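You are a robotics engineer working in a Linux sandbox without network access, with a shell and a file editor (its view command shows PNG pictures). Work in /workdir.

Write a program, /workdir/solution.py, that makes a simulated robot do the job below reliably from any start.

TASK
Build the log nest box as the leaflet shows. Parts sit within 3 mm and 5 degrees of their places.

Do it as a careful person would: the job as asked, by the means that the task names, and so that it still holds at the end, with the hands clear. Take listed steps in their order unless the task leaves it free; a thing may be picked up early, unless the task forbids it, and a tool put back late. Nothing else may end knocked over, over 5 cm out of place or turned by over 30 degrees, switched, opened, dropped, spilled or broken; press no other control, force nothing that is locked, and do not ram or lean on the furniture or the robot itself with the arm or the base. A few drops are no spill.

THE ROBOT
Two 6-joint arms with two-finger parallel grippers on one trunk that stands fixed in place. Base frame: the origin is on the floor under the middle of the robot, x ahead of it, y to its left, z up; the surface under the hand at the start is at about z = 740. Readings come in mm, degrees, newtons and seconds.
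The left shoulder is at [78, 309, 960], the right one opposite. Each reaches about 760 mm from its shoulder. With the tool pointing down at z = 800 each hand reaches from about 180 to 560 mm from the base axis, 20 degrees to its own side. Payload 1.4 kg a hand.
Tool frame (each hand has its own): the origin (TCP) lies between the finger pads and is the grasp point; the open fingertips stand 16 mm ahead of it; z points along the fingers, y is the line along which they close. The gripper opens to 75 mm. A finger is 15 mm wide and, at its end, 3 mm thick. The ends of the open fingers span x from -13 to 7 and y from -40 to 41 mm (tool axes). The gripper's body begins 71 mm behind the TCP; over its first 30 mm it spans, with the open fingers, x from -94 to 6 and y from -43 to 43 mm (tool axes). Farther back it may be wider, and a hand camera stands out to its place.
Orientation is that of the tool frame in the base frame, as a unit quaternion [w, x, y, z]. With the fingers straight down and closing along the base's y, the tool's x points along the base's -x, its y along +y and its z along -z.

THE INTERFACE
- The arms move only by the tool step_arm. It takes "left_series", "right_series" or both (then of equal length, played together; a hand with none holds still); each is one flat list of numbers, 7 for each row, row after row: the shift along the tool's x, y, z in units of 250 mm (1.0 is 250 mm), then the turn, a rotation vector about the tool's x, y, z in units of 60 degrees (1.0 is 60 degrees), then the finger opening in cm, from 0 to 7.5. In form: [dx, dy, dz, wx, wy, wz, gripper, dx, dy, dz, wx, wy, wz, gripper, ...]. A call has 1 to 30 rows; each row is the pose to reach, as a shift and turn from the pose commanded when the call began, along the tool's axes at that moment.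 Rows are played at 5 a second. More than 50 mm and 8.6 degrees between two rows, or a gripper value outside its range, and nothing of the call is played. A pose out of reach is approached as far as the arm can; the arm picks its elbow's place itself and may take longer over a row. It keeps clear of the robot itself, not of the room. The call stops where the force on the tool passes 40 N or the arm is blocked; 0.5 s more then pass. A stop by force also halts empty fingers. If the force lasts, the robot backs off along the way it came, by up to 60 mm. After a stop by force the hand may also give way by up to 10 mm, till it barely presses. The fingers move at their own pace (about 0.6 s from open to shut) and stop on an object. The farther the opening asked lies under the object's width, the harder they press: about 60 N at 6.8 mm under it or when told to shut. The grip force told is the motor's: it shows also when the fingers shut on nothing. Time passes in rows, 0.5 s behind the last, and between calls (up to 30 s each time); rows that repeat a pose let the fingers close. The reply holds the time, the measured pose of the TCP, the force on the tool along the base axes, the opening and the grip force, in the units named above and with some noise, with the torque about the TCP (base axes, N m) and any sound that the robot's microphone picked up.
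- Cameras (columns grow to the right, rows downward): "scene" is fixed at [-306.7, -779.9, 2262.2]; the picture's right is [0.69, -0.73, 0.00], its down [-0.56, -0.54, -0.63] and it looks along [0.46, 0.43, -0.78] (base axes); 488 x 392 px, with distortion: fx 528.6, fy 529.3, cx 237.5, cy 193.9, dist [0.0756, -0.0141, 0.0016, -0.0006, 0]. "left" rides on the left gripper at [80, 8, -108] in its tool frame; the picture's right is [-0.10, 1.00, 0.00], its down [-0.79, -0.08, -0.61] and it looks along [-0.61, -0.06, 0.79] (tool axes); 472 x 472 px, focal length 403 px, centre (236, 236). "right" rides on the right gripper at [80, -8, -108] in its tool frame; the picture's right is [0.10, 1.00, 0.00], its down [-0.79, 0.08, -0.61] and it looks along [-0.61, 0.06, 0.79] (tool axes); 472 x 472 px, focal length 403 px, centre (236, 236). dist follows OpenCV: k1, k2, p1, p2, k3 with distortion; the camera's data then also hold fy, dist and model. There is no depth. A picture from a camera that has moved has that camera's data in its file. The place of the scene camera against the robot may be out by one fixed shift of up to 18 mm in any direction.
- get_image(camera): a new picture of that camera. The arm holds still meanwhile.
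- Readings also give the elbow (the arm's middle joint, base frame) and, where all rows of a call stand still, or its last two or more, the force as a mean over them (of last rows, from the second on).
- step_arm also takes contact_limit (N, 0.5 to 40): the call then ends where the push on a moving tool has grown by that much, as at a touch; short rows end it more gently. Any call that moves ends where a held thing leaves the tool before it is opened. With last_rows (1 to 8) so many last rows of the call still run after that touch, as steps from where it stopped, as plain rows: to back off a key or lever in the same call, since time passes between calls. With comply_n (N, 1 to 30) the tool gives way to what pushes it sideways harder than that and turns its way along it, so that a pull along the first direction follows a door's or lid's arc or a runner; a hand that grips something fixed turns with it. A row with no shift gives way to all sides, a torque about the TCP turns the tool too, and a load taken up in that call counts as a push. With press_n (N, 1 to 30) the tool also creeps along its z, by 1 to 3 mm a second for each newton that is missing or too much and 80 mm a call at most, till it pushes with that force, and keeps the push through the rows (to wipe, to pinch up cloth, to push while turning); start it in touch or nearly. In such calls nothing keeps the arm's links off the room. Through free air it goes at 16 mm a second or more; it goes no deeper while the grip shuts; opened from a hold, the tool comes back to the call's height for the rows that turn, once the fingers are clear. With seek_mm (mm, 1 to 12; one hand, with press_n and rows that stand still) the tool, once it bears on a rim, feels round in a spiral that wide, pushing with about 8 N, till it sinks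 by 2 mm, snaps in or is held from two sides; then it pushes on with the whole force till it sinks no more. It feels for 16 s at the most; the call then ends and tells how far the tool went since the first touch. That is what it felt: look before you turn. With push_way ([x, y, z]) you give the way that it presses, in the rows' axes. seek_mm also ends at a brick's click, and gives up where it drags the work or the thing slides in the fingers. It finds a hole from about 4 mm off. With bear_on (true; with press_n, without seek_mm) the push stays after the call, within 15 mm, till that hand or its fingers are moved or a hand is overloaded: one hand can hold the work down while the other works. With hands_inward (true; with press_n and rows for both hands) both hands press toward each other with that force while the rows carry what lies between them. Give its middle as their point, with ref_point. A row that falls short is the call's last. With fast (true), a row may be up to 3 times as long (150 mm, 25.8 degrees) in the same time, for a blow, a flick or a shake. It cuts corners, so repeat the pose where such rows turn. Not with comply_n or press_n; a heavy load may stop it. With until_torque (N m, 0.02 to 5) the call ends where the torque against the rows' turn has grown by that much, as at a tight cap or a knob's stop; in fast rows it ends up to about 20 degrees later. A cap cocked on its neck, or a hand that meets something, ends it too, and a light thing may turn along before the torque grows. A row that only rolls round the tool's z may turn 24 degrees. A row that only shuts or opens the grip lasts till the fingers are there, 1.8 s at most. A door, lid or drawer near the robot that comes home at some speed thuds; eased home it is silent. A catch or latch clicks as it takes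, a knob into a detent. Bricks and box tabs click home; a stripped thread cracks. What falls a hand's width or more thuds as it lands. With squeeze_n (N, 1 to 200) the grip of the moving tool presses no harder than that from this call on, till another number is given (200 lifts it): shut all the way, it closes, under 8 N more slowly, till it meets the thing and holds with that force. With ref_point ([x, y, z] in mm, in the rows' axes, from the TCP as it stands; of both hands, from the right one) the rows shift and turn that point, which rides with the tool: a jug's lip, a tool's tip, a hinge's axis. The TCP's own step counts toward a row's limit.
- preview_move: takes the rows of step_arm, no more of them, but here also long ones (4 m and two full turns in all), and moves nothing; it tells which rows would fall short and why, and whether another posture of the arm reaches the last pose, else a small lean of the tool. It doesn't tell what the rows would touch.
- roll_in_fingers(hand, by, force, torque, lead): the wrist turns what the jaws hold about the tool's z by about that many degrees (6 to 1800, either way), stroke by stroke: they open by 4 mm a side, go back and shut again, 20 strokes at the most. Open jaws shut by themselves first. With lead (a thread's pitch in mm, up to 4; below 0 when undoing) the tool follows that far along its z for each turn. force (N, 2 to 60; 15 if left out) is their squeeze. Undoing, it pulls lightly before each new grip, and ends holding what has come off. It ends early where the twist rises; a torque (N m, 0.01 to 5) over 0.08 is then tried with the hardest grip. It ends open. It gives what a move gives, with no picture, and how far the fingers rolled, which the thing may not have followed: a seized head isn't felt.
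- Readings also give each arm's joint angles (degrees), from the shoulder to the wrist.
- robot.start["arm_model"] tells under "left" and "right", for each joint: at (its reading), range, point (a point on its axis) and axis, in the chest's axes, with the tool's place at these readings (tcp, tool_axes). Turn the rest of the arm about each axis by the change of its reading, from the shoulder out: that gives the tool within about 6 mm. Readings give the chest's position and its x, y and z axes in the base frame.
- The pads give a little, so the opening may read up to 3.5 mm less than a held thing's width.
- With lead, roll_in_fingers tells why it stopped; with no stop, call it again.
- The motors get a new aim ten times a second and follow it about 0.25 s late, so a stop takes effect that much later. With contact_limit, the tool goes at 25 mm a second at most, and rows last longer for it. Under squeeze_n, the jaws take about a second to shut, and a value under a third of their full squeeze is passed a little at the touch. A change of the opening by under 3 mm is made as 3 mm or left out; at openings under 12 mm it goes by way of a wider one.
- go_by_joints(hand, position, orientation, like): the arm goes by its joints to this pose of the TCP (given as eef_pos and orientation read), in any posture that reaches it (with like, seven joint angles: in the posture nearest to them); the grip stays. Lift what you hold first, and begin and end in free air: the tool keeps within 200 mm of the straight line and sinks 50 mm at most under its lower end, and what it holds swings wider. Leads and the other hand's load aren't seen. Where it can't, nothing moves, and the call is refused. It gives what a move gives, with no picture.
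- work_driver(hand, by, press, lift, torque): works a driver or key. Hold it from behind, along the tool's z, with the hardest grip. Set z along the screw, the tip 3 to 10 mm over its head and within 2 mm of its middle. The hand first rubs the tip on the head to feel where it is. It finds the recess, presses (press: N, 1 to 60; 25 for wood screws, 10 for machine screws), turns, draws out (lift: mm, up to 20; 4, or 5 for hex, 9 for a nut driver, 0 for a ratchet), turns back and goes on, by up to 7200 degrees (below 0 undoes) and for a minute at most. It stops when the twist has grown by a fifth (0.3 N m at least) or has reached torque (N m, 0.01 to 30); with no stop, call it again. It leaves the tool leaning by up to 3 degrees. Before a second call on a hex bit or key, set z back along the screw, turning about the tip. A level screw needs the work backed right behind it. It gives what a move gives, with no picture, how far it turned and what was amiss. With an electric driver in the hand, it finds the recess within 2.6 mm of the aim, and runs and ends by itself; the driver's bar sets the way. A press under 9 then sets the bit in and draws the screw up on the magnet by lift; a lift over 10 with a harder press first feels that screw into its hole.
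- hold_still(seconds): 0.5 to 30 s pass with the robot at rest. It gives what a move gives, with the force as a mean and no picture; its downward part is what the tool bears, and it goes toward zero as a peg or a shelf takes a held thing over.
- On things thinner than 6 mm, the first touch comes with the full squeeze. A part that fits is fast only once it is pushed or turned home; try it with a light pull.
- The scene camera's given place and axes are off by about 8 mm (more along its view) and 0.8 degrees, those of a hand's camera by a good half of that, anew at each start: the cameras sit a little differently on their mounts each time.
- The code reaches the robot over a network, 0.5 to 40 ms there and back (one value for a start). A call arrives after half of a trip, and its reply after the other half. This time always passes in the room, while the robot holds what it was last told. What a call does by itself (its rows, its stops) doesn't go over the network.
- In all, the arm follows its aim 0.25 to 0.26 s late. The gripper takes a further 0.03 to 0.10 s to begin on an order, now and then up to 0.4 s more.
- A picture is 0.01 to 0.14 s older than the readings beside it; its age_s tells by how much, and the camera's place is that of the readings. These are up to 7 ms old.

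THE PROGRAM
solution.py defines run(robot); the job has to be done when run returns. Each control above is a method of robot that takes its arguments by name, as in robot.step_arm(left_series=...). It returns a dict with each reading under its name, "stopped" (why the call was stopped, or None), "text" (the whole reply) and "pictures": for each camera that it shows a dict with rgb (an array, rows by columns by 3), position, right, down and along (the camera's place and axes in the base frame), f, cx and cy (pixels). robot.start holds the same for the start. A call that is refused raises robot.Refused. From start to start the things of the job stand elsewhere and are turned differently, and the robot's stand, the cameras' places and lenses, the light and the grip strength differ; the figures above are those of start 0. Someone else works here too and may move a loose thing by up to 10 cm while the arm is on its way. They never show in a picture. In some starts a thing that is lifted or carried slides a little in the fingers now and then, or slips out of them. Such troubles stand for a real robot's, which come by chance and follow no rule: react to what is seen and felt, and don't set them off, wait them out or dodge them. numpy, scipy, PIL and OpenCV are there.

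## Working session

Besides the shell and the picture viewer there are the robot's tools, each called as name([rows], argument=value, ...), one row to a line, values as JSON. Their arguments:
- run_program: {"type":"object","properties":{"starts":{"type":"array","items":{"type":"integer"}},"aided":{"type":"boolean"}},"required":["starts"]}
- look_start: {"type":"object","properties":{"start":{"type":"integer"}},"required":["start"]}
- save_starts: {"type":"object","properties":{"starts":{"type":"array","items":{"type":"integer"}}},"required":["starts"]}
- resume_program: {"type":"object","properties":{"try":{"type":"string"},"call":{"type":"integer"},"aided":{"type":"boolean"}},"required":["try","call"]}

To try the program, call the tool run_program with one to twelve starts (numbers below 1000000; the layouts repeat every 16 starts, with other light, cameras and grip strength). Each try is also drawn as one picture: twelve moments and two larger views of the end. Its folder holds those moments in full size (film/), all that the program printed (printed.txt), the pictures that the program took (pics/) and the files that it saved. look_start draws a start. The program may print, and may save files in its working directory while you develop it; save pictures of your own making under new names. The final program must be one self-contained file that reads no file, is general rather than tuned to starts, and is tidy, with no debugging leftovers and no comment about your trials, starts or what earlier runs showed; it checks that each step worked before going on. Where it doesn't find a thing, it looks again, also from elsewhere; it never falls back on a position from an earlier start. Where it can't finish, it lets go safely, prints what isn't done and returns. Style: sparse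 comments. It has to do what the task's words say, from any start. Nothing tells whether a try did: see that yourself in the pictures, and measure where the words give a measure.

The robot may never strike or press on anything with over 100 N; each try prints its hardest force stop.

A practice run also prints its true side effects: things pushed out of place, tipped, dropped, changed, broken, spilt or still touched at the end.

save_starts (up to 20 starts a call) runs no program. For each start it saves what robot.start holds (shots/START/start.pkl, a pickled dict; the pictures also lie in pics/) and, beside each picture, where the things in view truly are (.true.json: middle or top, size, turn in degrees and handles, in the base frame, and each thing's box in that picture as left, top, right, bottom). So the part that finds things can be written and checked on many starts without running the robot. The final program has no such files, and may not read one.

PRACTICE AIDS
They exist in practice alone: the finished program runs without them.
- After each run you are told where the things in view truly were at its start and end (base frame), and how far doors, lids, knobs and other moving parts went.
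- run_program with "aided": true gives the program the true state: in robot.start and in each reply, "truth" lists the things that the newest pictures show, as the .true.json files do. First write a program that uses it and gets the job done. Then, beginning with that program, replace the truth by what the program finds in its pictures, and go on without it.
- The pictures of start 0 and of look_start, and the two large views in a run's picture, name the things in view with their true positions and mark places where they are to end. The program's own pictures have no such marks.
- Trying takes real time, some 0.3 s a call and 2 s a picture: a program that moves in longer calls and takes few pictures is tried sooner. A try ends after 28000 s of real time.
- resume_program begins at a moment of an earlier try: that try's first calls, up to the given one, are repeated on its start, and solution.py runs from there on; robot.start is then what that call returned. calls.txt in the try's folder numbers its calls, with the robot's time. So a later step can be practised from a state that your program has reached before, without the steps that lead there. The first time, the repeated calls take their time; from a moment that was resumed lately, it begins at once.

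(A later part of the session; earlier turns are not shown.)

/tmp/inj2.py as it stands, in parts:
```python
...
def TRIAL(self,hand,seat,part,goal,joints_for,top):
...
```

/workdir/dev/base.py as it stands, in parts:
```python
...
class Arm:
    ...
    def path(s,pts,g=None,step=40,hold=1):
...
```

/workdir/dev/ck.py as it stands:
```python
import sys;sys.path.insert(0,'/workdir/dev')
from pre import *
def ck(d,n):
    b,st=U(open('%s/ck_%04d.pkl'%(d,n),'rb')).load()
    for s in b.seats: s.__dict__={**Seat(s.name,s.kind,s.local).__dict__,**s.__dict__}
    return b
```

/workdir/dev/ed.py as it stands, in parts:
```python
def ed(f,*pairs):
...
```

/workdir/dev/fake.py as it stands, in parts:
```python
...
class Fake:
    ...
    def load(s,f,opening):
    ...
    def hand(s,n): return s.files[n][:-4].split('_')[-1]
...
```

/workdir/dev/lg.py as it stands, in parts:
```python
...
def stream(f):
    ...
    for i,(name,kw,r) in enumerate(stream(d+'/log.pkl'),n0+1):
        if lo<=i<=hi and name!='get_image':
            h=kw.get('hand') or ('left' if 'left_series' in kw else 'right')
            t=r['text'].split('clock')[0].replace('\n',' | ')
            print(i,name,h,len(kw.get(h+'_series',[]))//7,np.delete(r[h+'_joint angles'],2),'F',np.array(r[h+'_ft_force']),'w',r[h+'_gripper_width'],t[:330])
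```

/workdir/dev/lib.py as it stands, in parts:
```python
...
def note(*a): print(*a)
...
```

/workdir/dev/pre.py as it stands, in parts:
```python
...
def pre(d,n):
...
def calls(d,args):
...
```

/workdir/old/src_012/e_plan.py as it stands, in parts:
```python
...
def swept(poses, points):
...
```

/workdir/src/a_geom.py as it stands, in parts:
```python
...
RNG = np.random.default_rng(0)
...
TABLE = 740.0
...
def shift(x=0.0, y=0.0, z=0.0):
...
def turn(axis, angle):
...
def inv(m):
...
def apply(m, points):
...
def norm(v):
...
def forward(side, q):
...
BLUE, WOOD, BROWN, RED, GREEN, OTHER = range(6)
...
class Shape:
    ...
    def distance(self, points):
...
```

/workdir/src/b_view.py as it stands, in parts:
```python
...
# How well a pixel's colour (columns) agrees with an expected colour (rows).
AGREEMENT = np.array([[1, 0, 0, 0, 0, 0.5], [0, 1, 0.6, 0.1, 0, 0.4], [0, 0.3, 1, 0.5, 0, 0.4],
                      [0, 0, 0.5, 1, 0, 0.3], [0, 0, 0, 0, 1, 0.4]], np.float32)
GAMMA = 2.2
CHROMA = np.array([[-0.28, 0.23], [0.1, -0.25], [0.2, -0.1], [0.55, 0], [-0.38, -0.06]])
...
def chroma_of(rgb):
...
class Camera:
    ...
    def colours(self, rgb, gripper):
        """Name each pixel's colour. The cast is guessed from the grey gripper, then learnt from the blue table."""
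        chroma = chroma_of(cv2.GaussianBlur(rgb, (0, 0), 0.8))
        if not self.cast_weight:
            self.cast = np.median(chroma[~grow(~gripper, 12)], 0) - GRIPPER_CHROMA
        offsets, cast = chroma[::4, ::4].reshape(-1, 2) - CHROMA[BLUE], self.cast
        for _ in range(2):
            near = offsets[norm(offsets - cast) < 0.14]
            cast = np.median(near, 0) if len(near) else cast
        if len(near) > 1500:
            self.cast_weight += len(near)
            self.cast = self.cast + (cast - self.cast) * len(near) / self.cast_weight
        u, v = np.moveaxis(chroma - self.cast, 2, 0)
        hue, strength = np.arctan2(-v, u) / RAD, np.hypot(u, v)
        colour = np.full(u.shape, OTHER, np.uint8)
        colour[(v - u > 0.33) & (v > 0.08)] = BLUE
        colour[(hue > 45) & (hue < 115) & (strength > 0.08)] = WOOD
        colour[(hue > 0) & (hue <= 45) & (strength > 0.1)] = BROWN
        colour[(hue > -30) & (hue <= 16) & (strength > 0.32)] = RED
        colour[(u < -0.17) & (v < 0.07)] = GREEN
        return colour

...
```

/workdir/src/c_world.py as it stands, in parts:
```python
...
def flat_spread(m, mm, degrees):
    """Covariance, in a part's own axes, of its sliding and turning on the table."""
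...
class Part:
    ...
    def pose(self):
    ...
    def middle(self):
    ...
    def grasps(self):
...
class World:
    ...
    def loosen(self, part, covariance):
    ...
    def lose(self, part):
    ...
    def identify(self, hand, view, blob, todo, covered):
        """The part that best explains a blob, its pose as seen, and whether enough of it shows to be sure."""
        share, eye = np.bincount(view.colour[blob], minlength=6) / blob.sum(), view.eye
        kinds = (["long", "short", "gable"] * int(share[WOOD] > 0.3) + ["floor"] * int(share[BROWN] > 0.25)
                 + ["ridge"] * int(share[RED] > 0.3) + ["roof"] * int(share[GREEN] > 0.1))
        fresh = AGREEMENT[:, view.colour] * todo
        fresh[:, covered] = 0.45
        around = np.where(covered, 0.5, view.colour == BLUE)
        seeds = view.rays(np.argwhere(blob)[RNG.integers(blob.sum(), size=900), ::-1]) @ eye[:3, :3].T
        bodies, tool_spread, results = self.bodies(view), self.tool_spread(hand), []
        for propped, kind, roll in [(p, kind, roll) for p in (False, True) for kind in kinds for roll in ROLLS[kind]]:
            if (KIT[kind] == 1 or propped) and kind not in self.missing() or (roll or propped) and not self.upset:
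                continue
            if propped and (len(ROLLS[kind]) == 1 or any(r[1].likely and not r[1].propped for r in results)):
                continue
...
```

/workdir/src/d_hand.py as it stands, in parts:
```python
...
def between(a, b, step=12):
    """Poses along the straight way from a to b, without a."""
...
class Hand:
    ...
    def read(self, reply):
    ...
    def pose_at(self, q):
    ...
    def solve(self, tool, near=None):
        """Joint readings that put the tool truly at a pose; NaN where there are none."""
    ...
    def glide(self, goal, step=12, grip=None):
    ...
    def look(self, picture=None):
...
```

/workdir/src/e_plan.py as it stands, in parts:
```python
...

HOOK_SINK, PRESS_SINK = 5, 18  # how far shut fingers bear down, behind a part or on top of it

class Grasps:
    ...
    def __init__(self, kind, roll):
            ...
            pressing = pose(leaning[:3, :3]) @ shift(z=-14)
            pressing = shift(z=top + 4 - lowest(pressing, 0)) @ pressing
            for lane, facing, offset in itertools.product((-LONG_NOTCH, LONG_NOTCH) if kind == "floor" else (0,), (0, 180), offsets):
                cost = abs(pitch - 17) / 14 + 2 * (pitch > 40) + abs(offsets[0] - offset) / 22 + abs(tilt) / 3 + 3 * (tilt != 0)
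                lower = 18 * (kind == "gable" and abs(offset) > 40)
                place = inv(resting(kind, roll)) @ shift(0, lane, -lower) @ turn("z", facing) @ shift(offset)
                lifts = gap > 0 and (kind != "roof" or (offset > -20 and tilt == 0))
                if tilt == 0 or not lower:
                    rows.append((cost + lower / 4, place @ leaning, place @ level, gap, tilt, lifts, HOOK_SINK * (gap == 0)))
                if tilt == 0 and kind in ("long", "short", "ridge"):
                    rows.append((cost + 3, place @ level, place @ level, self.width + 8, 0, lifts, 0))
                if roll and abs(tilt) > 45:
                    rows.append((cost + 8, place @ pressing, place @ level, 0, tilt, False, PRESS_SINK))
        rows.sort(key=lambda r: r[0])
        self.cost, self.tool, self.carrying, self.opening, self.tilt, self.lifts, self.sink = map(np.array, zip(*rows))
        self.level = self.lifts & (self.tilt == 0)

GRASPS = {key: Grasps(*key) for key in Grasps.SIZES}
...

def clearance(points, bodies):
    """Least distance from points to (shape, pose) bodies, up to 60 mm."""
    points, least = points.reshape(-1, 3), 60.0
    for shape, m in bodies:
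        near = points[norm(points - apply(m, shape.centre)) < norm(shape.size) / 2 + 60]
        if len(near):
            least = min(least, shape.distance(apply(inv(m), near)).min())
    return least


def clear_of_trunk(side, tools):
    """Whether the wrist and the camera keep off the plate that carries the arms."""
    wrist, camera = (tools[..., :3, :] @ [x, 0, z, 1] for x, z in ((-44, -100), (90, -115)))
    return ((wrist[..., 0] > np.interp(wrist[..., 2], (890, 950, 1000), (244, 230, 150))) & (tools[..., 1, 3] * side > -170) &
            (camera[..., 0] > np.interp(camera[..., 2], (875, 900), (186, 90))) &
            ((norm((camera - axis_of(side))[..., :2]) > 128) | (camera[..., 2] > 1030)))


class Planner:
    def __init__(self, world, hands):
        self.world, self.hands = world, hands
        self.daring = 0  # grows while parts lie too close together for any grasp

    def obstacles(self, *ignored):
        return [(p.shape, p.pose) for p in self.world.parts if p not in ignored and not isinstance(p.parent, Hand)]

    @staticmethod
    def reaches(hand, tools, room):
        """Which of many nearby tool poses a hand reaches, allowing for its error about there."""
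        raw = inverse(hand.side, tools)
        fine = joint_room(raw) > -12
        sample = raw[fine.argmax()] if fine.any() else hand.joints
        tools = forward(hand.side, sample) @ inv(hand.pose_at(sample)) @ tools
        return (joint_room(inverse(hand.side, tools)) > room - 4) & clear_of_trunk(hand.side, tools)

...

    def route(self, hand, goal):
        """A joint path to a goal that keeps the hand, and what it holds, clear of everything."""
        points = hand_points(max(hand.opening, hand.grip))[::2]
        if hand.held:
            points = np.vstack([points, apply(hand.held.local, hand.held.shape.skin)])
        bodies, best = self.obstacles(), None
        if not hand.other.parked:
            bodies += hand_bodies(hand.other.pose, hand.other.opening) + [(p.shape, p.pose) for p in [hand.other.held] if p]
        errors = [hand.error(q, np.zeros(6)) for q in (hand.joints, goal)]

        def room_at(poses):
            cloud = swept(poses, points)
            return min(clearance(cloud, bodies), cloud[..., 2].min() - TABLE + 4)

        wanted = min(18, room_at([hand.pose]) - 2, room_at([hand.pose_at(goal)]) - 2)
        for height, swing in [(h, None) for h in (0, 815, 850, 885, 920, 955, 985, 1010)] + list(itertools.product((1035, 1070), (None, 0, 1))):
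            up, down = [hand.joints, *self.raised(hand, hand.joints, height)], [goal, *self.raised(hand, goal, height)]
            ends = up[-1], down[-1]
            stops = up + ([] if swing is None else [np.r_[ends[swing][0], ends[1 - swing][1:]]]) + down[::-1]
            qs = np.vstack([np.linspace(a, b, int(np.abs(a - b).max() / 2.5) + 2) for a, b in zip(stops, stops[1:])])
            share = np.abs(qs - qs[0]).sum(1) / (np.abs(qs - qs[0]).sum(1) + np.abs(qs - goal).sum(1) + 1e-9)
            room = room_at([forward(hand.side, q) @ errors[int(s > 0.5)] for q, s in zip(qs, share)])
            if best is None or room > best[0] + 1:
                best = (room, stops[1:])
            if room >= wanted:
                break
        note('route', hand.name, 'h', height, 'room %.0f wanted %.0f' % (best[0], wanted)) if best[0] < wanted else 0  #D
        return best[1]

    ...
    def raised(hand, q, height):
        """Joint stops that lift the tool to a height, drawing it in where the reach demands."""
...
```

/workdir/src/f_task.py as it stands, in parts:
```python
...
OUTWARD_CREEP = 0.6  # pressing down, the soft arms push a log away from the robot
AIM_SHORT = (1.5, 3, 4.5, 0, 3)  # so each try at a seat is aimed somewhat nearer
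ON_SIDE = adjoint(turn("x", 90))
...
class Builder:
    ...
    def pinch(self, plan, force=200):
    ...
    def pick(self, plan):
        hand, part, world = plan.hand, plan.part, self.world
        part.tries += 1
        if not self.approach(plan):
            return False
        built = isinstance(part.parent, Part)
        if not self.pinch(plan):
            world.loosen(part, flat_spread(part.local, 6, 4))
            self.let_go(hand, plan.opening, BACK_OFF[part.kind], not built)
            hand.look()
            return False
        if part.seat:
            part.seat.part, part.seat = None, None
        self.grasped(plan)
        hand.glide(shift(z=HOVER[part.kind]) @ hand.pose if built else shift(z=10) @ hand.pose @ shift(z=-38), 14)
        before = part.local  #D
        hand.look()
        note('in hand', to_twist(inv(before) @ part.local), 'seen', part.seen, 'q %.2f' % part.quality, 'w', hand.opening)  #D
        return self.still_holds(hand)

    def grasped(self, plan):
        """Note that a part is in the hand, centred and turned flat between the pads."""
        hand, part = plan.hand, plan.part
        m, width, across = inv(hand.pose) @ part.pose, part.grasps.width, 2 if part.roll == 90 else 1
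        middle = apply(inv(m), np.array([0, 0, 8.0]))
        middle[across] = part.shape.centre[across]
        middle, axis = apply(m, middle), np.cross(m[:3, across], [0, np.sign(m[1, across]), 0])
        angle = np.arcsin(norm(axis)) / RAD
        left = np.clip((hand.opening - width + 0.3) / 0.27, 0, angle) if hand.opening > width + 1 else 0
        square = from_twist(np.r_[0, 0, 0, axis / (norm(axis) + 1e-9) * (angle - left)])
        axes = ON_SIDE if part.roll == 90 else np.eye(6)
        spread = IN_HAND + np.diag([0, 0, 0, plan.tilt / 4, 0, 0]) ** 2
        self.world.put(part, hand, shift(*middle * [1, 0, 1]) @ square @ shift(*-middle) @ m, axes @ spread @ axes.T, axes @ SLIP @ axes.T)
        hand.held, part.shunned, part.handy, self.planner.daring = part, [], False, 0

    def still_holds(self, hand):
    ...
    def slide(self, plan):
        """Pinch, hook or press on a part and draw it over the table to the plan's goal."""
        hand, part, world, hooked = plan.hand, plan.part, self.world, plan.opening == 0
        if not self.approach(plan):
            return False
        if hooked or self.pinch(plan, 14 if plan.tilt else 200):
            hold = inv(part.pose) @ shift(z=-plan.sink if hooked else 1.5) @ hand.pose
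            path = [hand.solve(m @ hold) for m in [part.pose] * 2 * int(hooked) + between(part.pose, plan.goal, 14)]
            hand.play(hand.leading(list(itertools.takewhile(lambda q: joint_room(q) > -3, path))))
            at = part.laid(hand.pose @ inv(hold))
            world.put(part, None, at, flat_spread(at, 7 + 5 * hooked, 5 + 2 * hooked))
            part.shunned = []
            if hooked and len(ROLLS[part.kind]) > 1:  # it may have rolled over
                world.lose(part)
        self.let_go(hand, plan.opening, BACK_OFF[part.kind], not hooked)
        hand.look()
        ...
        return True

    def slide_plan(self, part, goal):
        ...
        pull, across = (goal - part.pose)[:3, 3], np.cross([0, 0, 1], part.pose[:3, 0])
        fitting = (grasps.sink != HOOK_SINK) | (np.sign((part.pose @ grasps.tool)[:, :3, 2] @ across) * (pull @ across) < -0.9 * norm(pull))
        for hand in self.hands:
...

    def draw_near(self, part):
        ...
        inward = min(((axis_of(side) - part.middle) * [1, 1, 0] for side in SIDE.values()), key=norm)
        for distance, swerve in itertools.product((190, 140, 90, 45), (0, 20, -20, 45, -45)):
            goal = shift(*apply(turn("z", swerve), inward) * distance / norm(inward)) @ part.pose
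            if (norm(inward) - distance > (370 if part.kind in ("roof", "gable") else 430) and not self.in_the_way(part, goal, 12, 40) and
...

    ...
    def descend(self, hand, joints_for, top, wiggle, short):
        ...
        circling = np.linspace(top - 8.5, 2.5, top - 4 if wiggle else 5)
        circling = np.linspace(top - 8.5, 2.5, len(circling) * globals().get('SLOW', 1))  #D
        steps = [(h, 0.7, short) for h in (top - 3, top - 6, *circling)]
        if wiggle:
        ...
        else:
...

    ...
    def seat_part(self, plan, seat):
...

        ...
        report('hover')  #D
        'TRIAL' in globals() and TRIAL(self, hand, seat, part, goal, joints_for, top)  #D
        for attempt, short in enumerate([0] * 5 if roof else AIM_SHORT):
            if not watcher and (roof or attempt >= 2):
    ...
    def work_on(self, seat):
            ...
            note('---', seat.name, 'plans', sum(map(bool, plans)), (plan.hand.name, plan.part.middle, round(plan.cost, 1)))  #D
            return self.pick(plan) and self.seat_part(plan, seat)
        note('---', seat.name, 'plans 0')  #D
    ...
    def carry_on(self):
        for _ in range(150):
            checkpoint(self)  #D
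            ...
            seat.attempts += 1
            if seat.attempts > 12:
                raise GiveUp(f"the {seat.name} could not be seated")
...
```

View /workdir/v/a.png

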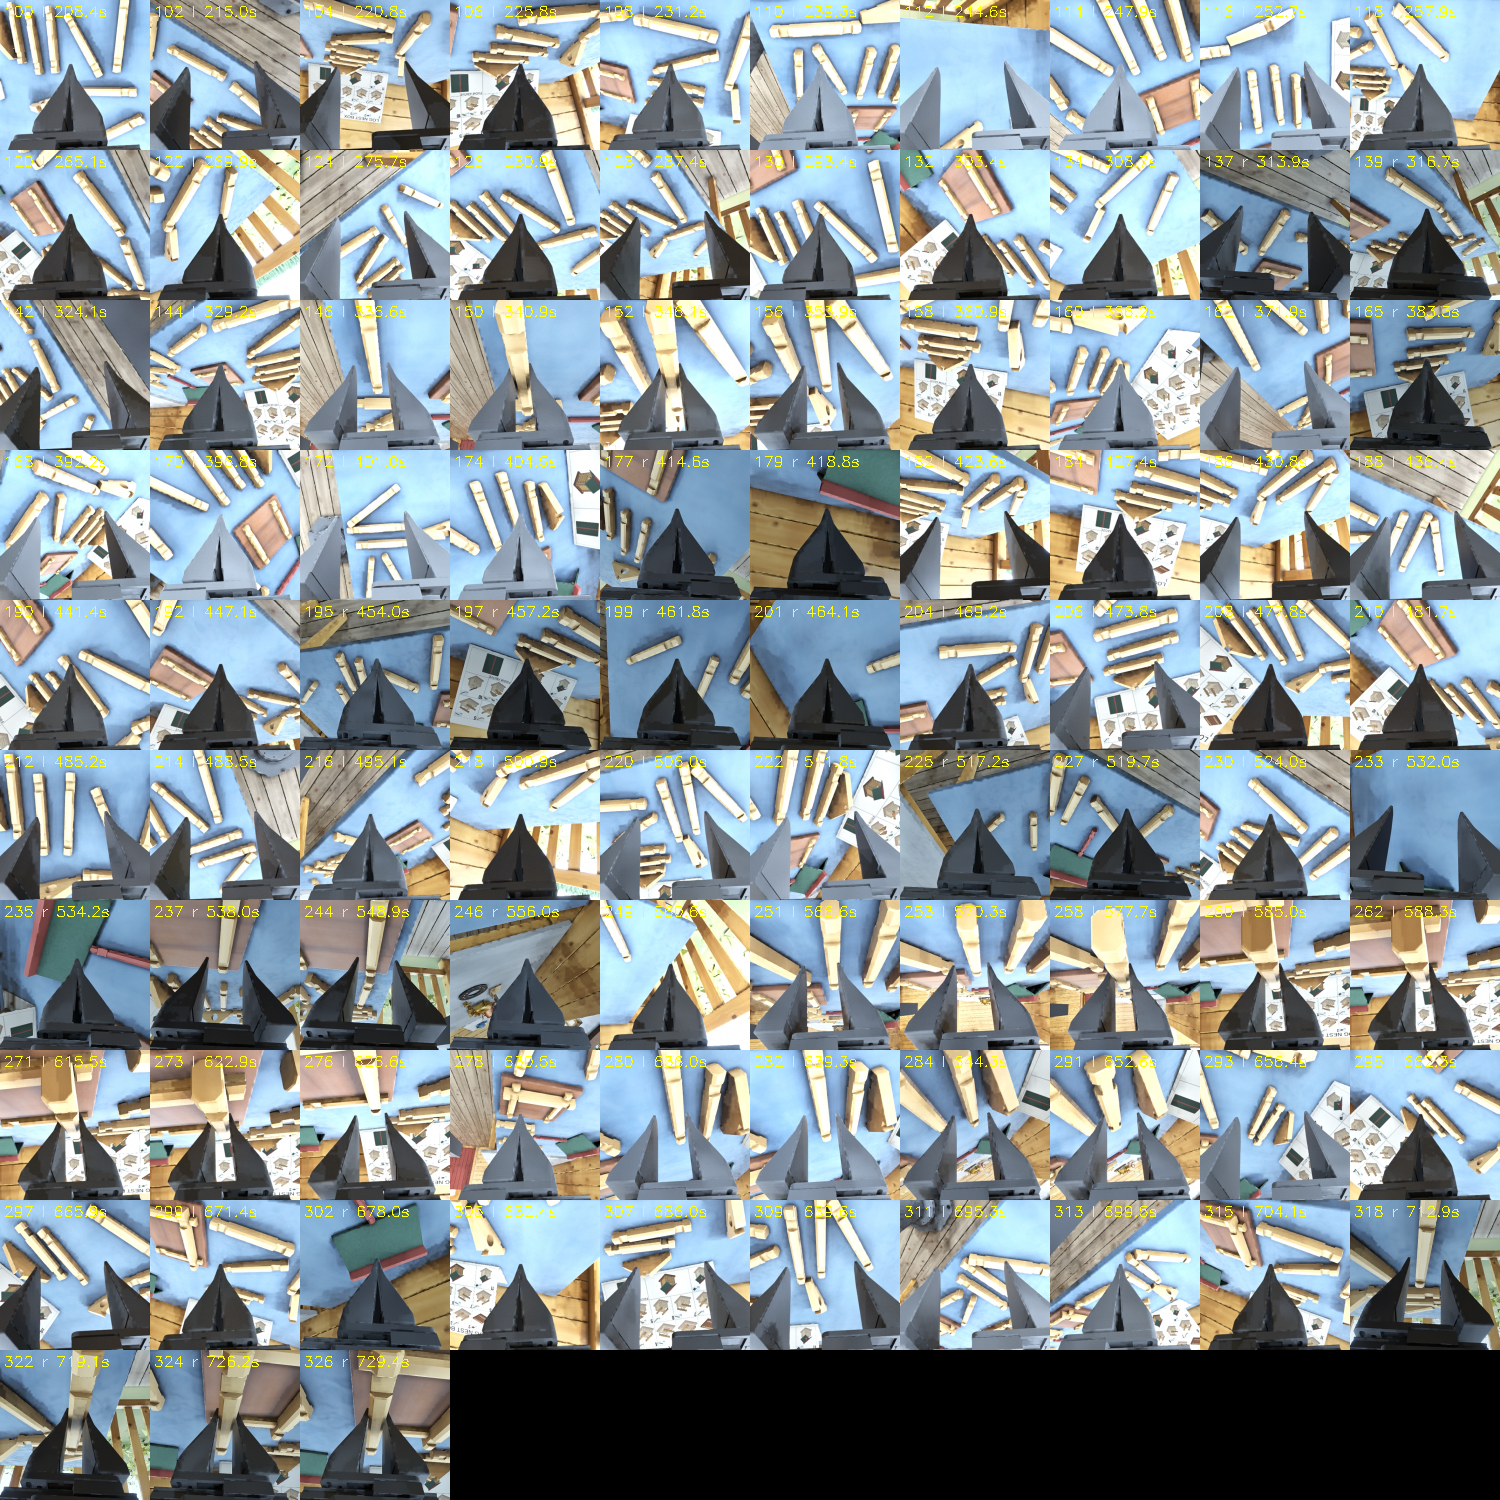

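```bash
cd /workdir; cat > /tmp/t10.py <<'E'
import pickle,numpy as np
np.set_printoptions(precision=2,suppress=True,linewidth=200)
D={**pickle.load(open('/tmp/c1.pkl','rb')),**pickle.load(open('/tmp/c2.pkl','rb'))}
def ch(rgb):
    l=np.log(np.maximum(rgb,0)+4);return l[...,[0,2]]-l[...,1:2]
for k in [('runs/021_start119','left'),('runs/017_start29','left'),('runs/021_start127','left'),('runs/016_start25','left'),('runs/019_start78','left')]:
    a=D[k];print(k,a[-1,6:8])
    for c in (0,1,2):
        p=a[(a[:,1]==c)&((a[:,2]==0)==(c==0)),3:6];m=p.max(1)
        print(c,*['%d:%s(%d)'%(lo,np.median(ch(p[s]),0),s.sum()) for lo,hi in ((60,120),(120,170),(170,200),(200,225),(225,240),(240,250),(250,256)) for s in [(m>=lo)&(m<hi)] if s.sum()>10])
E
python3 /tmp/t10.py
```

```text
('runs/021_start119', 'left') [ 0.08 -0.1 ]
0 60:[-0.17  0.2 ](166) 120:[-0.21  0.22](469) 170:[-0.23  0.22](780) 200:[-0.23  0.2 ](1137) 225:[-0.23  0.18](1427) 240:[-0.22  0.17](1307) 250:[-0.21  0.13](4356)
1 60:[ 0.24 -0.37](78) 120:[ 0.22 -0.37](230) 170:[ 0.21 -0.42](243) 200:[ 0.18 -0.4 ](143) 225:[ 0.11 -0.28](68) 240:[ 0.09 -0.24](90) 250:[ 0.   -0.13](541)
2 60:[ 0.28 -0.14](122) 120:[ 0.26 -0.15](247) 170:[ 0.22 -0.11](320) 200:[ 0.18 -0.08](183) 225:[ 0.12 -0.05](50) 250:[ 0.18 -0.12](13)
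('runs/017_start29', 'left') [ 0.1  -0.08]
0 60:[-0.2   0.22](51) 120:[-0.21  0.22](565) 170:[-0.21  0.18](1655) 200:[-0.2   0.15](4291) 225:[-0.2   0.14](1077) 240:[-0.14  0.11](58) 250:[-0.11  0.1 ](18)
1 60:[ 0.32 -0.44](86) 120:[ 0.28 -0.4 ](428) 170:[ 0.23 -0.37](462) 200:[ 0.19 -0.35](624) 225:[ 0.17 -0.32](733) 240:[ 0.15 -0.28](628) 250:[ 0.09 -0.21](1346)
2 60:[ 0.28 -0.14](345) 120:[ 0.27 -0.13](1027) 170:[ 0.27 -0.14](423) 200:[ 0.25 -0.16](51)
('runs/021_start127', 'left') [-0.02 -0.01]
0 60:[-0.3   0.28](220) 120:[-0.3   0.27](684) 170:[-0.31  0.24](1840) 200:[-0.31  0.22](7731) 225:[-0.31  0.22](2998) 240:[-0.3   0.21](372) 250:[-0.25  0.17](56)
1 60:[ 0.1  -0.26](402) 120:[ 0.06 -0.24](428) 170:[ 0.01 -0.19](632) 200:[-0.01 -0.13](743) 225:[-0.02 -0.1 ](353) 240:[-0.03 -0.08](75) 250:[-0.03 -0.05](18)
2 60:[ 0.2  -0.12](69) 120:[ 0.12 -0.06](175)
('runs/016_start25', 'left') [ 0.07 -0.08]
0 60:[-0.23  0.2 ](209) 120:[-0.25  0.2 ](1184) 170:[-0.24  0.17](2928) 200:[-0.23  0.15](3016) 225:[-0.22  0.14](80)
1 60:[ 0.22 -0.41](227) 120:[ 0.19 -0.38](442) 170:[ 0.13 -0.32](575) 200:[ 0.09 -0.26](1025) 225:[ 0.07 -0.22](770) 240:[ 0.07 -0.2 ](281) 250:[ 0.04 -0.16](316)
2 60:[ 0.2 -0.1](368) 120:[ 0.19 -0.12](758) 170:[ 0.18 -0.14](126)
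('runs/019_start78', 'left') [-0.   -0.02]
0 60:[-0.27  0.27](1145) 120:[-0.29  0.22](6166) 170:[-0.29  0.2 ](3018)
1 60:[ 0.2  -0.39](591) 120:[ 0.15 -0.36](1083) 170:[ 0.11 -0.3 ](1379) 200:[ 0.09 -0.27](680) 225:[ 0.09 -0.24](94)
2 60:[ 0.26 -0.17](1053) 120:[ 0.27 -0.19](381)
```

```bash
cd /workdir; cp -r src old/src_021b; grep -n "OTHER" src/*.py | cut -c1-170; cat dev/ed.py; cat dev/lib.py | head -30; sed -n '/^def resting/,/^$/p;/^ROLLS/,/^$/p' src/a_geom.py
```

```text
src/a_geom.py:155:BLUE, WOOD, BROWN, RED, GREEN, OTHER = range(6)
src/b_view.py:46:        colour = np.full(u.shape, OTHER, np.uint8)
src/c_world.py:296:        todo = (view.colour != BLUE) & (view.colour != OTHER) & ~covered & grow(table, 6)
src/d_hand.py:18:HAND_SHAPES = [Shape([(OTHER, points)]) for points in (FINGER_POINTS, FINGER_POINTS * [1, -1, 1], *BODY_PIECES)]
src/d_hand.py:26:HAND_CORNERS = Shape([(OTHER, hand_points(75))]).corners
src/f_task.py:11:SITE_SURROUND = Shape([(OTHER, box((-125, 125), (-130, 130), (0, 100)))])
def ed(f,*pairs):
    f='/workdir/'+(f if '/' in f else 'src/'+f);s=open(f).read()
    for a,b in zip(pairs[::2],pairs[1::2]):
        if isinstance(a,tuple):
            assert s.count(a[0])==1,(s.count(a[0]),a[0]);i=s.index(a[0]);j=s.index(a[1],i) if a[1] else len(s);s=s[:i]+b+s[j:]
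        else:
            assert s.count(a)==1,(s.count(a),a);s=s.replace(a,b)
    open(f,'w').write(s)
import os;os.environ['OPENBLAS_NUM_THREADS']='1'
import pickle,time,json,sys,glob
for f in sorted(glob.glob('/workdir/src/[a-x]_*.py')): exec(compile(open(f).read(),f,'exec'))
np.set_printoptions(precision=2,suppress=True,linewidth=200)
from mont import mont
def note(*a): print(*a)
def truth(s):
    T={}
    for c in ['scene','left','right']:
        for t in json.load(open(f'/workdir/shots/{s}/pics/000_{c}.true.json'))['things']:
            n={'nest box floor':'floor','long log':'long','short log':'short','holed gable':'gable','plain gable':'gable'}[t['name']]
            T[tuple(t['centre'])]=(n,np.array([*t['centre'][:2],t['yaw']],float),t['name'])
    return list(T.values())
def overlay(view,world,eye,sc=1,text=''):
    im=cv2.resize(view.rgb[...,::-1].astype(np.uint8),None,fx=sc,fy=sc,interpolation=cv2.INTER_CUBIC)
    P=[p for p in world.parts if World.in_sight(view,p)]
    if P:
        e=view.edges([(p.shape,inv(eye)@p.pose) for p in P],range(len(P)),4 if sc==1 else 3)
        col=dict(long=(0,0,255),short=(255,0,255),gable=(0,140,0),ridge=(0,255,255),floor=(255,255,0),roof=(255,255,255))
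        for u,b in zip(e.uv,e.body): cv2.circle(im,tuple(np.round(((u+.5)*sc-.5)*8).astype(int)),5,(0,0,0) if P[b].roll else col[P[b].kind],-1,cv2.LINE_AA,3)
    im=np.ascontiguousarray(im[::-1,::-1]);cv2.putText(im,text,(5,18),0,.55,(0,255,255),2);return im
ROLLS = {"floor": (0,), "long": (0, 90), "short": (0, 90), "gable": (0, 90), "ridge": (0, 90, 180), "roof": (0,)}

def resting(kind, roll):
    """Pose of a part at the origin of the table: upright, or rolled over by 90 or 180 degrees."""
    size = SHAPES[kind].size
    return shift(z=size[1 if roll == 90 else 2] / 2) @ turn("x", roll) @ shift(z=-size[2] / 2)
```

```bash
cd /workdir; cat > /tmp/ev.py <<'E'
# parts found from single early looks with an emptied world
import sys,glob;sys.path.insert(0,'/workdir/dev')
from ck import *
from lg import stream
import lib;lib.note=lambda *a:None
tot=[0,0]
for d in sys.argv[1:]:
    T={}
    for i,(name,kw,o) in enumerate(e for e in stream(d+'/log.pkl') if not isinstance(e[2],str)):
        if i>45: break
        for t in o.get('truth',[]): T.setdefault((t['name'],*np.round(np.array(t['centre'][:2])/25)),(t['name'],np.array(t['centre'][:2])))
    got=[0,0];bad=[];cams={}
    for n in list(calls(d,['5-45']))[:14]:
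        h,pic=pre(d,n);w=h.world
        if h.held: break
        if h.name in cams: h.camera.cast,h.camera.cast_weight=cams[h.name]
        else: h.camera.cast_weight=0
        for p in list(w.parts):
            if p.kind in('long','short','gable','floor'): w.lose(p)
        w.upset=False;w.leads=[];k=list(w.parts);h.look(pic);cams[h.name]=h.camera.cast,h.camera.cast_weight
        for j,L in enumerate(([p for p in w.parts if p not in k and p.kind not in('roof','ridge')],[p for p in w.leads if p.likely and p.kind not in('roof','ridge')])):
            for p in L:
                if any(p.kind in nm and norm(c-p.middle[:2])<30 for nm,c in T.values()): got[j]+=1
                else: bad.append((n,j,p.kind,p.middle[:2].round()))
    print(d[5:],got,bad,flush=True);tot=np.add(tot,got)
print(tot)
E
A="runs/021_start119 runs/021_start127 runs/017_start29 runs/016_start25 runs/019_start71 runs/019_start67"; B="runs/019_start74 runs/021_start112 runs/019_start78 runs/017_start40 runs/021_start116 runs/019_start69"
(python3 /tmp/ev.py $A > /tmp/e1 & python3 /tmp/ev.py $B > /tmp/e2; wait); cat /tmp/e1 /tmp/e2 | cut -c1-250
python3 - <<'E'
import sys;sys.path.insert(0,'dev')
from ed import ed
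ed('a_geom.py','BLUE, WOOD, BROWN, RED, GREEN, OTHER = range(6)','BLUE, WOOD, BROWN, RED, GREEN, OTHER, GLARE = range(7)')
ed('b_view.py','''AGREEMENT = np.array([[1, 0, 0, 0, 0, 0.5], [0, 1, 0.6, 0.1, 0, 0.4], [0, 0.3, 1, 0.5, 0, 0.4],
                      [0, 0, 0.5, 1, 0, 0.3], [0, 0, 0, 0, 1, 0.4]], np.float32)''','''AGREEMENT = np.array([[1, 0, 0, 0, 0, 0.5, 0.5], [0, 1, 0.6, 0.1, 0, 0.4, 0.4], [0, 0.3, 1, 0.5, 0, 0.4, 0.5],
                      [0, 0, 0.5, 1, 0, 0.3, 0.3], [0, 0, 0, 0, 1, 0.4, 0.4]], np.float32)'''.replace('0.4, 0.4], [0, 0.3','0.4, 0.9], [0, 0.3'),
'''        chroma = chroma_of(cv2.GaussianBlur(rgb, (0, 0), 0.8))
''','''        rgb = cv2.GaussianBlur(rgb, (0, 0), 0.8)
        chroma, level = chroma_of(rgb), rgb[..., 1]
''',
'''        offsets, cast = chroma[::4, ::4].reshape(-1, 2) - CHROMA[BLUE], self.cast
''','''        offsets, cast = chroma[::4, ::4][rgb[::4, ::4].max(2) < 248] - CHROMA[BLUE], self.cast
''',
'''        colour[(v - u > 0.33) & (v > 0.08)] = BLUE
''','''        blue = (v - u > 0.33) & (v > 0.08)
        colour[(level > min(1.1 * np.percentile(np.r_[level[blue], 255], 70), 235)) & (u > -0.15)] = GLARE
        colour[blue] = BLUE
''')
ed('c_world.py','(view.colour != BLUE) & (view.colour != OTHER) & ~covered','(view.colour != BLUE) & (view.colour < OTHER) & ~covered',
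'AGREEMENT[:, view.colour] * todo\n','AGREEMENT[:, view.colour] * (todo | (view.colour == GLARE))\n')
E
(python3 /tmp/ev.py $A > /tmp/e1 & python3 /tmp/ev.py $B > /tmp/e2; wait); cat /tmp/e1 /tmp/e2 | cut -c1-250
```

```text
021_start119 [12, 2] [(17, 1, 'gable', array([735., 102.]))]
021_start127 [24, 0] [(22, 0, 'gable', array([626., 514.]))]
017_start29 [20, 1] [(36, 0, 'gable', array([514., 455.]))]
016_start25 [23, 1] []
019_start71 [30, 2] [(17, 1, 'gable', array([744., 100.]))]
019_start67 [17, 4] [(36, 0, 'gable', array([567., 582.]))]
[126  10]
019_start74 [27, 1] []
021_start112 [24, 4] []
019_start78 [25, 0] [(10, 0, 'gable', array([549., 480.]))]
017_start40 [21, 4] []
021_start116 [25, 2] [(10, 0, 'gable', array([628., 468.])), (21, 1, 'short', array([403., 251.]))]
019_start69 [18, 4] [(26, 0, 'gable', array([655., 364.]))]
[140  15]
021_start119 [24, 5] [(17, 1, 'gable', array([739., 105.]))]
021_start127 [24, 1] [(22, 0, 'gable', array([627., 515.]))]
017_start29 [25, 3] [(36, 0, 'gable', array([514., 455.]))]
016_start25 [24, 1] []
019_start71 [32, 1] [(17, 1, 'gable', array([744., 100.])), (23, 0, 'gable', array([745., 100.]))]
019_start67 [17, 6] [(36, 0, 'gable', array([567., 582.]))]
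[146  17]
019_start74 [25, 1] []
021_start112 [24, 3] []
019_start78 [25, 0] [(10, 0, 'gable', array([549., 480.]))]
017_start40 [21, 4] []
021_start116 [26, 3] [(10, 0, 'gable', array([628., 468.]))]
019_start69 [18, 2] [(26, 0, 'gable', array([655., 364.]))]
[139  13]
```

```bash
cd /workdir; python3 - <<'E'
import sys;sys.path.insert(0,'dev')
from ed import ed
ed('e_plan.py',('def clearance(points, bodies):','def clear_of_trunk'),'''def clearance(points, bodies, margins=0):
    """Least distance from points to (shape, pose) bodies, beyond each point's margin, up to 60 mm."""
    points, margins, least = points.reshape(-1, 3), np.broadcast_to(margins, points.shape[:-1]).ravel(), 60.0
    for shape, m in bodies:
        near = norm(points - apply(m, shape.centre)) < norm(shape.size) / 2 + 60
        if near.any():
            least = min(least, (shape.distance(apply(inv(m), points[near])) - margins[near]).min())
    return least


''',
('        def room_at(poses):','        return best[1]'),'''        def room_at(poses, margins=0):
            cloud = swept(poses, points)
            return min(clearance(cloud, bodies, margins), (cloud[..., 2] - margins).min() - TABLE + 4)

        at_ends = [(m[:3, 3], room_at([m]) - 2) for m in (hand.pose, hand.pose_at(goal))]
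        for height, swing in [(h, None) for h in (0, 815, 850, 885, 920, 955, 985, 1010)] + list(itertools.product((1035, 1070), (None, 0, 1))):
            up, down = [hand.joints, *self.raised(hand, hand.joints, height)], [goal, *self.raised(hand, goal, height)]
            ends = up[-1], down[-1]
            stops = up + ([] if swing is None else [np.r_[ends[swing][0], ends[1 - swing][1:]]]) + down[::-1]
            qs = np.vstack([np.linspace(a, b, int(np.abs(a - b).max() / 2.5) + 2) for a, b in zip(stops, stops[1:])])
            share = np.abs(qs - qs[0]).sum(1) / (np.abs(qs - qs[0]).sum(1) + np.abs(qs - goal).sum(1) + 1e-9)
            poses = np.array([forward(hand.side, q) @ errors[int(s > 0.5)] for q, s in zip(qs, share)])
            wanted = np.min([room + 0.08 * norm(poses[:, :3, 3] - end) for end, room in at_ends], 0)
            spare = room_at(poses, np.minimum(wanted, 27)[:, None])
            if best is None or spare > best[0] + 1:
                best = (spare, stops[1:])
            if spare >= 0:
                break
        note('route', hand.name, 'h', height, 'spare %.0f' % best[0]) if best[0] < 0 else 0  #D
''')
E
cat > /tmp/t11.py <<'E'
import sys;sys.path.insert(0,'/workdir/dev')
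from ck import *
from lg import stream
import lib,textwrap
src=open('/workdir/old/src_021b/e_plan.py').read();i=src.index('    def route(');j=src.index('    @staticmethod',i)
ns=dict(lib.__dict__);exec(textwrap.dedent(src[i:j]),ns);old=ns['route']
d=sys.argv[1];L=[(n,kw,o) for n,kw,o in stream(d+'/log.pkl') if not isinstance(o,str)]
res=[]
for n in calls(d,['20-700']):
    if n>=len(L): break
    name,kw,o=L[n]
    h,pic=pre(d,n)
    if h.name+'_series' not in kw or len(kw[h.name+'_series'])<7*9 or L[n+1][0]!='get_image': continue
    goal=np.delete(o[h.name+'_joint angles'],2)
    if np.abs(goal-h.joints).max()<3 : continue
    pl=Planner(h.world,[h,h.other]);msg=[];lib.note=lambda *a:msg.append(a[-1]);ns['note']=lambda *a:msg.append('OLD '+a[-1])
    t=time.time();a=old(pl,h,goal);t1=time.time();b=pl.route(h,goal);t2=time.time()
    top=lambda p:max(forward(h.side,q)[2,3] for q in [h.joints,*p])
    res.append((top(a),top(b),t1-t,t2-t1))
    if abs(top(a)-top(b))>5 or msg: print(n,h.name,h.held and h.held.kind,h.pose[:3,3].round(),h.pose_at(goal)[:3,3].round(),'%.0f %.0f'%(top(a),top(b)),msg)
print(len(res),np.mean(res,0))
E
(python3 /tmp/t11.py runs/021_start112 > /tmp/e1 2>&1 & python3 /tmp/t11.py runs/021_start132 > /tmp/e2 2>&1; wait); cat /tmp/e1 /tmp/e2 | cut -c1-150
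```

```text
30 left long [362.  54. 809.] [422. 498. 794.] 851 886 []
66 left long [430. 245. 807.] [436. -26. 813.] 815 850 []
83 left None [437. -25. 828.] [490. 246. 812.] 830 852 []
89 left long [488. 249. 807.] [434.  80. 812.] 816 851 []
161 left long [531. 258. 807.] [438. -21. 841.] 852 888 []
315 left long [413. 493. 806.] [435.  80. 867.] 867 886 []
Traceback (most recent call last):
  File "/tmp/t11.py", line 13, in <module>
    if h.name+'_series' not in kw or len(kw[h.name+'_series'])<7*9 or L[n+1][0]!='get_image': continue
                                                                      ~^^^^^
IndexError: list index out of range
37 right long [373. -53. 807.] [ 444. -517.  791.] 816 852 []
51 left ridge [453.  50. 805.] [431. 395. 791.] 813 848 []
73 left long [458. 214. 807.] [441.  94. 812.] 810 849 []
90 left None [442.  95. 827.] [360. 265. 812.] 825 848 []
228 right short [ 402. -199.  806.] [518.  29. 854.] 856 887 []
271 right None [394.  29. 868.] [ 424. -505.  809.] 871 888 []
306 left long [620. 281. 797.] [468. 296. 787.] 793 812 []
318 left long [460. 294. 809.] [444. -10. 872.] 884 920 []
360 right None [519.  31. 891.] [ 507. -448.  814.] 892 922 []
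394 left None [695.  95. 815.] [687. 293. 802.] 805 841 []
424 left long [472. 303. 806.] [443.  92. 896.] 895 919 []
532 right long [ 437. -179.  812.] [447.  -8. 898.] 900 922 []
76 [877.7 882.3   0.    0. ]
```

```bash
cd /workdir; python3 - <<'E'
import sys;sys.path.insert(0,'dev')
from ed import ed
ed('e_plan.py','HOOK_SINK, PRESS_SINK = 5, 18  # how far shut fingers bear down, behind a part or on top of it','PRESS_SINK = 26  # how far shut fingers bear down on top of a part to drag it',
'lifts, HOOK_SINK * (gap == 0)))','lifts, 12 if roll else 5))')
ed('f_task.py',
'AIM_SHORT = (1.5, 3, 4.5, 0, 3)','AIM_SHORT = (1.5, 2.5, 0, 3.5, 1)',
"        circling = np.linspace(top - 8.5, 2.5, len(circling) * globals().get('SLOW', 1))  #D\n",'',
"        'TRIAL' in globals() and TRIAL(self, hand, seat, part, goal, joints_for, top)  #D\n",'',
'''            path = [hand.solve(m @ hold) for m in [part.pose] * 2 * int(hooked) + between(part.pose, plan.goal, 14)]
''','''            if hooked:
                hand.glide(part.pose @ hold, 5)
            path = [hand.solve(m @ hold) for m in between(part.pose, plan.goal, 8 if part.roll else 14)]
''',
'''        fitting = (grasps.sink != HOOK_SINK) | (np.sign(''','''        hooks = (grasps.opening == 0) & (grasps.sink != PRESS_SINK)
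        fitting = ~hooks | (np.sign(''',
'''        for distance, swerve in itertools.product((190, 140, 90, 45), (0, 20, -20, 45, -45)):
''','''        distances = (90, 45, 140, 190) if part.roll and RNG.random() < 0.4 else (190, 140, 90, 45)
        for distance, swerve in itertools.product(distances, (0, 20, -20, 45, -45)):
''',
'''        if not self.pinch(plan):
            world.loosen(part, flat_spread(part.local, 6, 4))''','''        if not self.pinch(plan) and not self.proves_rolled(hand, part):
            world.loosen(part, flat_spread(part.local, 6, 4))''',
'''    def grasped(self, plan):''','''    @staticmethod
    def proves_rolled(hand, part):
        """A log that is as wide in the fingers as it should be high lies on its side."""
        if part.kind in ("long", "short") and not part.roll and abs(hand.opening - GRASPS[part.kind, 90].width + 1) < 1.5:
            note('! rolled', part.kind, part.middle)  #D
            part.roll, part.local = 90, part.local @ shift(*part.shape.centre) @ turn("x", 90) @ shift(*-part.shape.centre)
            return True
        return False

    def grasped(self, plan):''',
'return self.pick(plan) and self.seat_part(plan, seat)','return self.pick(plan) and not plan.part.roll and self.seat_part(plan, seat)',
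'if seat.attempts > 12:','if seat.attempts > 18:','for _ in range(150):','for _ in range(180):')
E
grep -n "HOOK_SINK" src/*.py; grep -n "wish" src/f_task.py | head -30; python3 /tmp/t2.py 2>&1 | tail -24
```

```text
289:    def set_down(self, hand, wish=None, keep_out=()):
290:        """Put the held part on a free place of the table, if possible as wished."""
293:            place, lean = self.planner.place_for(hand, wish, keep_out)
304:        note('set down', part.kind, part in world.parts, part.middle, 'q %.2f' % part.quality, 'wish', wish is not None)  #D
308:    def relocate(self, part, wish, keep_out):
309:        """Move a part to a free place on the table, with the hand that can best meet the wish."""
313:        for aim in (wish, None) if plans else ():
320:        return self.pick(plan) and self.set_down(plan.hand, wish, keep_out)
322:    def fetch(self, part, wish, keep_out):
324:        done = self.relocate(part, wish, keep_out)
339:        return self.pick(plan) and self.hand_over(plan.hand) and self.set_down(plan.hand.other, self.wish_for(part, site), keep_out)
442:    def wish_for(self, part, site, seat=None, alone=False):
476:                if self.guarded(self.relocate, blockers[0], self.wish_for(blockers[0], site), way) is None:
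670:            if self.clear_away(top, self.wish_for(top, site), surround) is not None or seat.attempts < 6:
685:            if self.relocate(parts[0], self.wish_for(parts[0], site, seat), surround) is not None:
695:                if self.fetch(part, self.wish_for(part, site, seat), surround) is not None:
706:    def clear_away(self, part, wish, keep_out):
710:            done = self.relocate(part, wish, keep_out)
726:            self.relocate(part, self.wish_for(part, self.floor.pose), keep_out + [(SITE_SURROUND, shift(*part.middle[:2], TABLE))])
733:                if not self.wish_for(part, site, alone=True).holds(part.pose):
734:                    if self.relocate(part, self.wish_for(part, site), [(SITE_SURROUND, site)]) is None:
[('floor', array([451.,  43., 755.])), ('ridge', array([ 477., -377.,  749.])), ('long', array([726., 267., 754.])), ('gable', array([491., 494., 772.])), ('gable', array([628., 465., 772.])), ('roof', array([ 683., -261.,  782.]))] ['long log 8']
730 70 88 90 ('slide', 'left', 46, np.float64(0.0), array([633., 241.])) 0.1
730 70 88 0 ('slide', 'left', 46, np.float64(35.78365106798837), array([647., 241.])) 0.0
739 70 88 90 ('slide', 'left', 58, np.float64(0.0), array([640.,  99.])) 0.1
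739 70 88 0 ('slide', 'left', 46, np.float64(35.78365106798837), array([655., 240.])) 0.0
745 70 88 90 ('slide', 'left', 46, np.float64(0.0), array([646., 241.])) 0.1
745 70 88 0 ('slide', 'left', 46, np.float64(35.78365106798837), array([660., 240.])) 0.0
755 70 88 90 ('slide', 'left', 46, np.float64(0.0), array([656.,  99.])) 0.1
755 70 88 0 None 0.2
770 70 88 90 ('slide', 'left', 58, np.float64(0.0), array([606., 187.])) 0.0
770 70 88 0 None 0.2
785 70 88 90 ('slide', 'left', 58, np.float64(0.0), array([590., 128.])) 0.0
785 70 88 0 None 0.2
739 70 80 90 ('slide', 'left', 46, np.float64(0.0), array([641., 243.])) 0.1
739 70 80 0 ('slide', 'left', 46, np.float64(35.78365106798837), array([630., 158.])) 0.1
739 70 100 90 ('slide', 'left', 46, np.float64(0.0), array([577., 186.])) 0.1
739 70 100 0 ('slide', 'left', 40, np.float64(36.053384222677906), array([591., 189.])) 0.0
739 70 60 90 ('slide', 'left', 52, np.float64(0.0), array([642., 106.])) 0.3
739 70 60 0 None 0.6
739 70 120 90 ('slide', 'left', 46, np.float64(0.0), array([643., 233.])) 0.3
739 70 120 0 ('slide', 'left', 34, np.float64(36.11654303084776), array([655., 240.])) 0.2
739 30 88 90 ('slide', 'left', 46, np.float64(0.0), array([650., 205.])) 0.1
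739 30 88 0 None 0.5
```

```bash
cd /workdir; python3 - <<'E'
import sys;sys.path.insert(0,'dev')
from ed import ed
ed('f_task.py','return self.pick(plan) and not plan.part.roll and self.seat_part(plan, seat)','return self.pick(plan) and self.seat_part(plan, seat)',
'''        built = isinstance(part.parent, Part)
        if not self.pinch(plan) and''','''        built, roll = isinstance(part.parent, Part), part.roll
        if not self.pinch(plan) and''',
''''w', hand.opening)  #D
        return self.still_holds(hand)

    @staticmethod''',''''w', hand.opening)  #D
        return self.still_holds(hand) and part.roll == roll

    @staticmethod''')
E
sed -n 300,375p runs/021_start119/notes.txt | cut -c1-170
```

```text
630 stand up gable 90 [778.7 108.  749. ] [32, 30] [None, None]
630 relocate gable [778.7 108.  749. ] []
633 approach gable miss [ 0.2 -2.5  2.   0.  -0.   0. ] seen 215 q 0.89 0.95
634 at grasp [-1.  -2.8  0.4  0.3  0.2 -0.2]
638 slid gable False [744.1 176.2 749. ] 96.58814863794748 goal [701.8 181.3] 98.17281878260505 52
638 checkpoint t=4791 cpu=489 clock=1405
638 stand up long 90 [457.8 288.  749. ] [36, 36] [0.1, None]
640 checkpoint t=4847 cpu=501 clock=1420
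640 search ['long', 'gable'] 3 leads 209 cells
642 search ['long', 'gable'] 4 leads 179 cells
644 search ['long', 'gable'] 4 leads 149 cells
646 search ['long', 'gable'] 5 leads 98 cells
648 search ['long', 'gable'] 6 leads 91 cells
650 search ['long', 'gable'] 6 leads 90 cells
652 search ['long', 'gable'] 6 leads 89 cells
654 search ['long', 'gable'] 5 leads 89 cells
657 search ['long', 'gable'] 3 leads 89 cells
659 search ['long', 'gable'] 7 leads 89 cells
662 search ['long', 'gable'] 7 leads 89 cells
664 search ['long'] 5 leads 89 cells
666 search ['long', 'gable'] 3 leads 153 cells
668 search ['long', 'gable'] 2 leads 111 cells
670 search ['long', 'gable'] 4 leads 97 cells
672 relocate gable [760.5 135.6 749. ] []
672 checkpoint t=5115 cpu=533 clock=1495
672 search ['long', 'gable'] 4 leads 95 cells
674 search ['long', 'gable'] 5 leads 86 cells
676 search ['long', 'gable'] 4 leads 86 cells
678 search ['long', 'gable'] 4 leads 84 cells
680 search ['long', 'gable'] 4 leads 84 cells
682 search ['long', 'gable'] 5 leads 84 cells
684 search ['long', 'gable'] 5 leads 84 cells
686 search ['long', 'gable'] 4 leads 84 cells
688 search ['long', 'gable'] 4 leads 84 cells
690 search ['long', 'gable'] 2 leads 84 cells
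692 search ['long', 'gable'] 3 leads 84 cells
694 search ['long', 'gable'] 4 leads 82 cells
696 search ['long', 'gable'] 3 leads 82 cells
698 search ['long', 'gable'] 1 leads 82 cells
701 search ['long', 'gable'] 1 leads 76 cells
703 checkpoint t=5327 cpu=562 clock=1563
703 search ['long', 'gable'] 1 leads 76 cells
705 search ['long', 'gable'] 0 leads 76 cells
707 search ['long', 'gable'] 0 leads 63 cells
709 search ['long', 'gable'] 0 leads 44 cells
712 search ['long', 'gable'] 0 leads 33 cells
715 search ['long', 'gable'] 0 leads 10 cells
717 search ['long', 'gable'] 0 leads 5 cells
719 search ['long', 'gable'] 0 leads 4 cells
719 search ['long', 'gable'] 0 leads 962 cells
721 search ['long', 'gable'] 0 leads 852 cells
724 search ['long', 'gable'] 1 leads 734 cells
726 search ['long', 'gable'] 2 leads 642 cells
728 search ['long', 'gable'] 2 leads 614 cells
730 search ['long', 'gable'] 2 leads 526 cells
732 search ['long', 'gable'] 2 leads 456 cells
735 checkpoint t=5491 cpu=573 clock=1624
735 search ['long', 'gable'] 2 leads 380 cells
737 search ['long', 'gable'] 2 leads 311 cells
740 search ['long', 'gable'] 2 leads 245 cells
742 search ['long', 'gable'] 3 leads 237 cells
744 search ['long', 'gable'] 4 leads 230 cells
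746 search ['long', 'gable'] 6 leads 219 cells
748 search ['long', 'gable'] 7 leads 219 cells
750 search ['long', 'gable'] 7 leads 217 cells
752 search ['long', 'gable'] 7 leads 217 cells
754 search ['long', 'gable'] 5 leads 217 cells
757 search ['long', 'gable'] 5 leads 168 cells
759 search ['long', 'gable'] 5 leads 131 cells
762 search ['long', 'gable'] 3 leads 119 cells
764 search ['long', 'gable'] 2 leads 115 cells
766 search ['long', 'gable'] 0 leads 113 cells
769 checkpoint t=5689 cpu=599 clock=1700
769 GiveUp: the long log 3 could not be seated 
770 END t=5694 cpu=599
```

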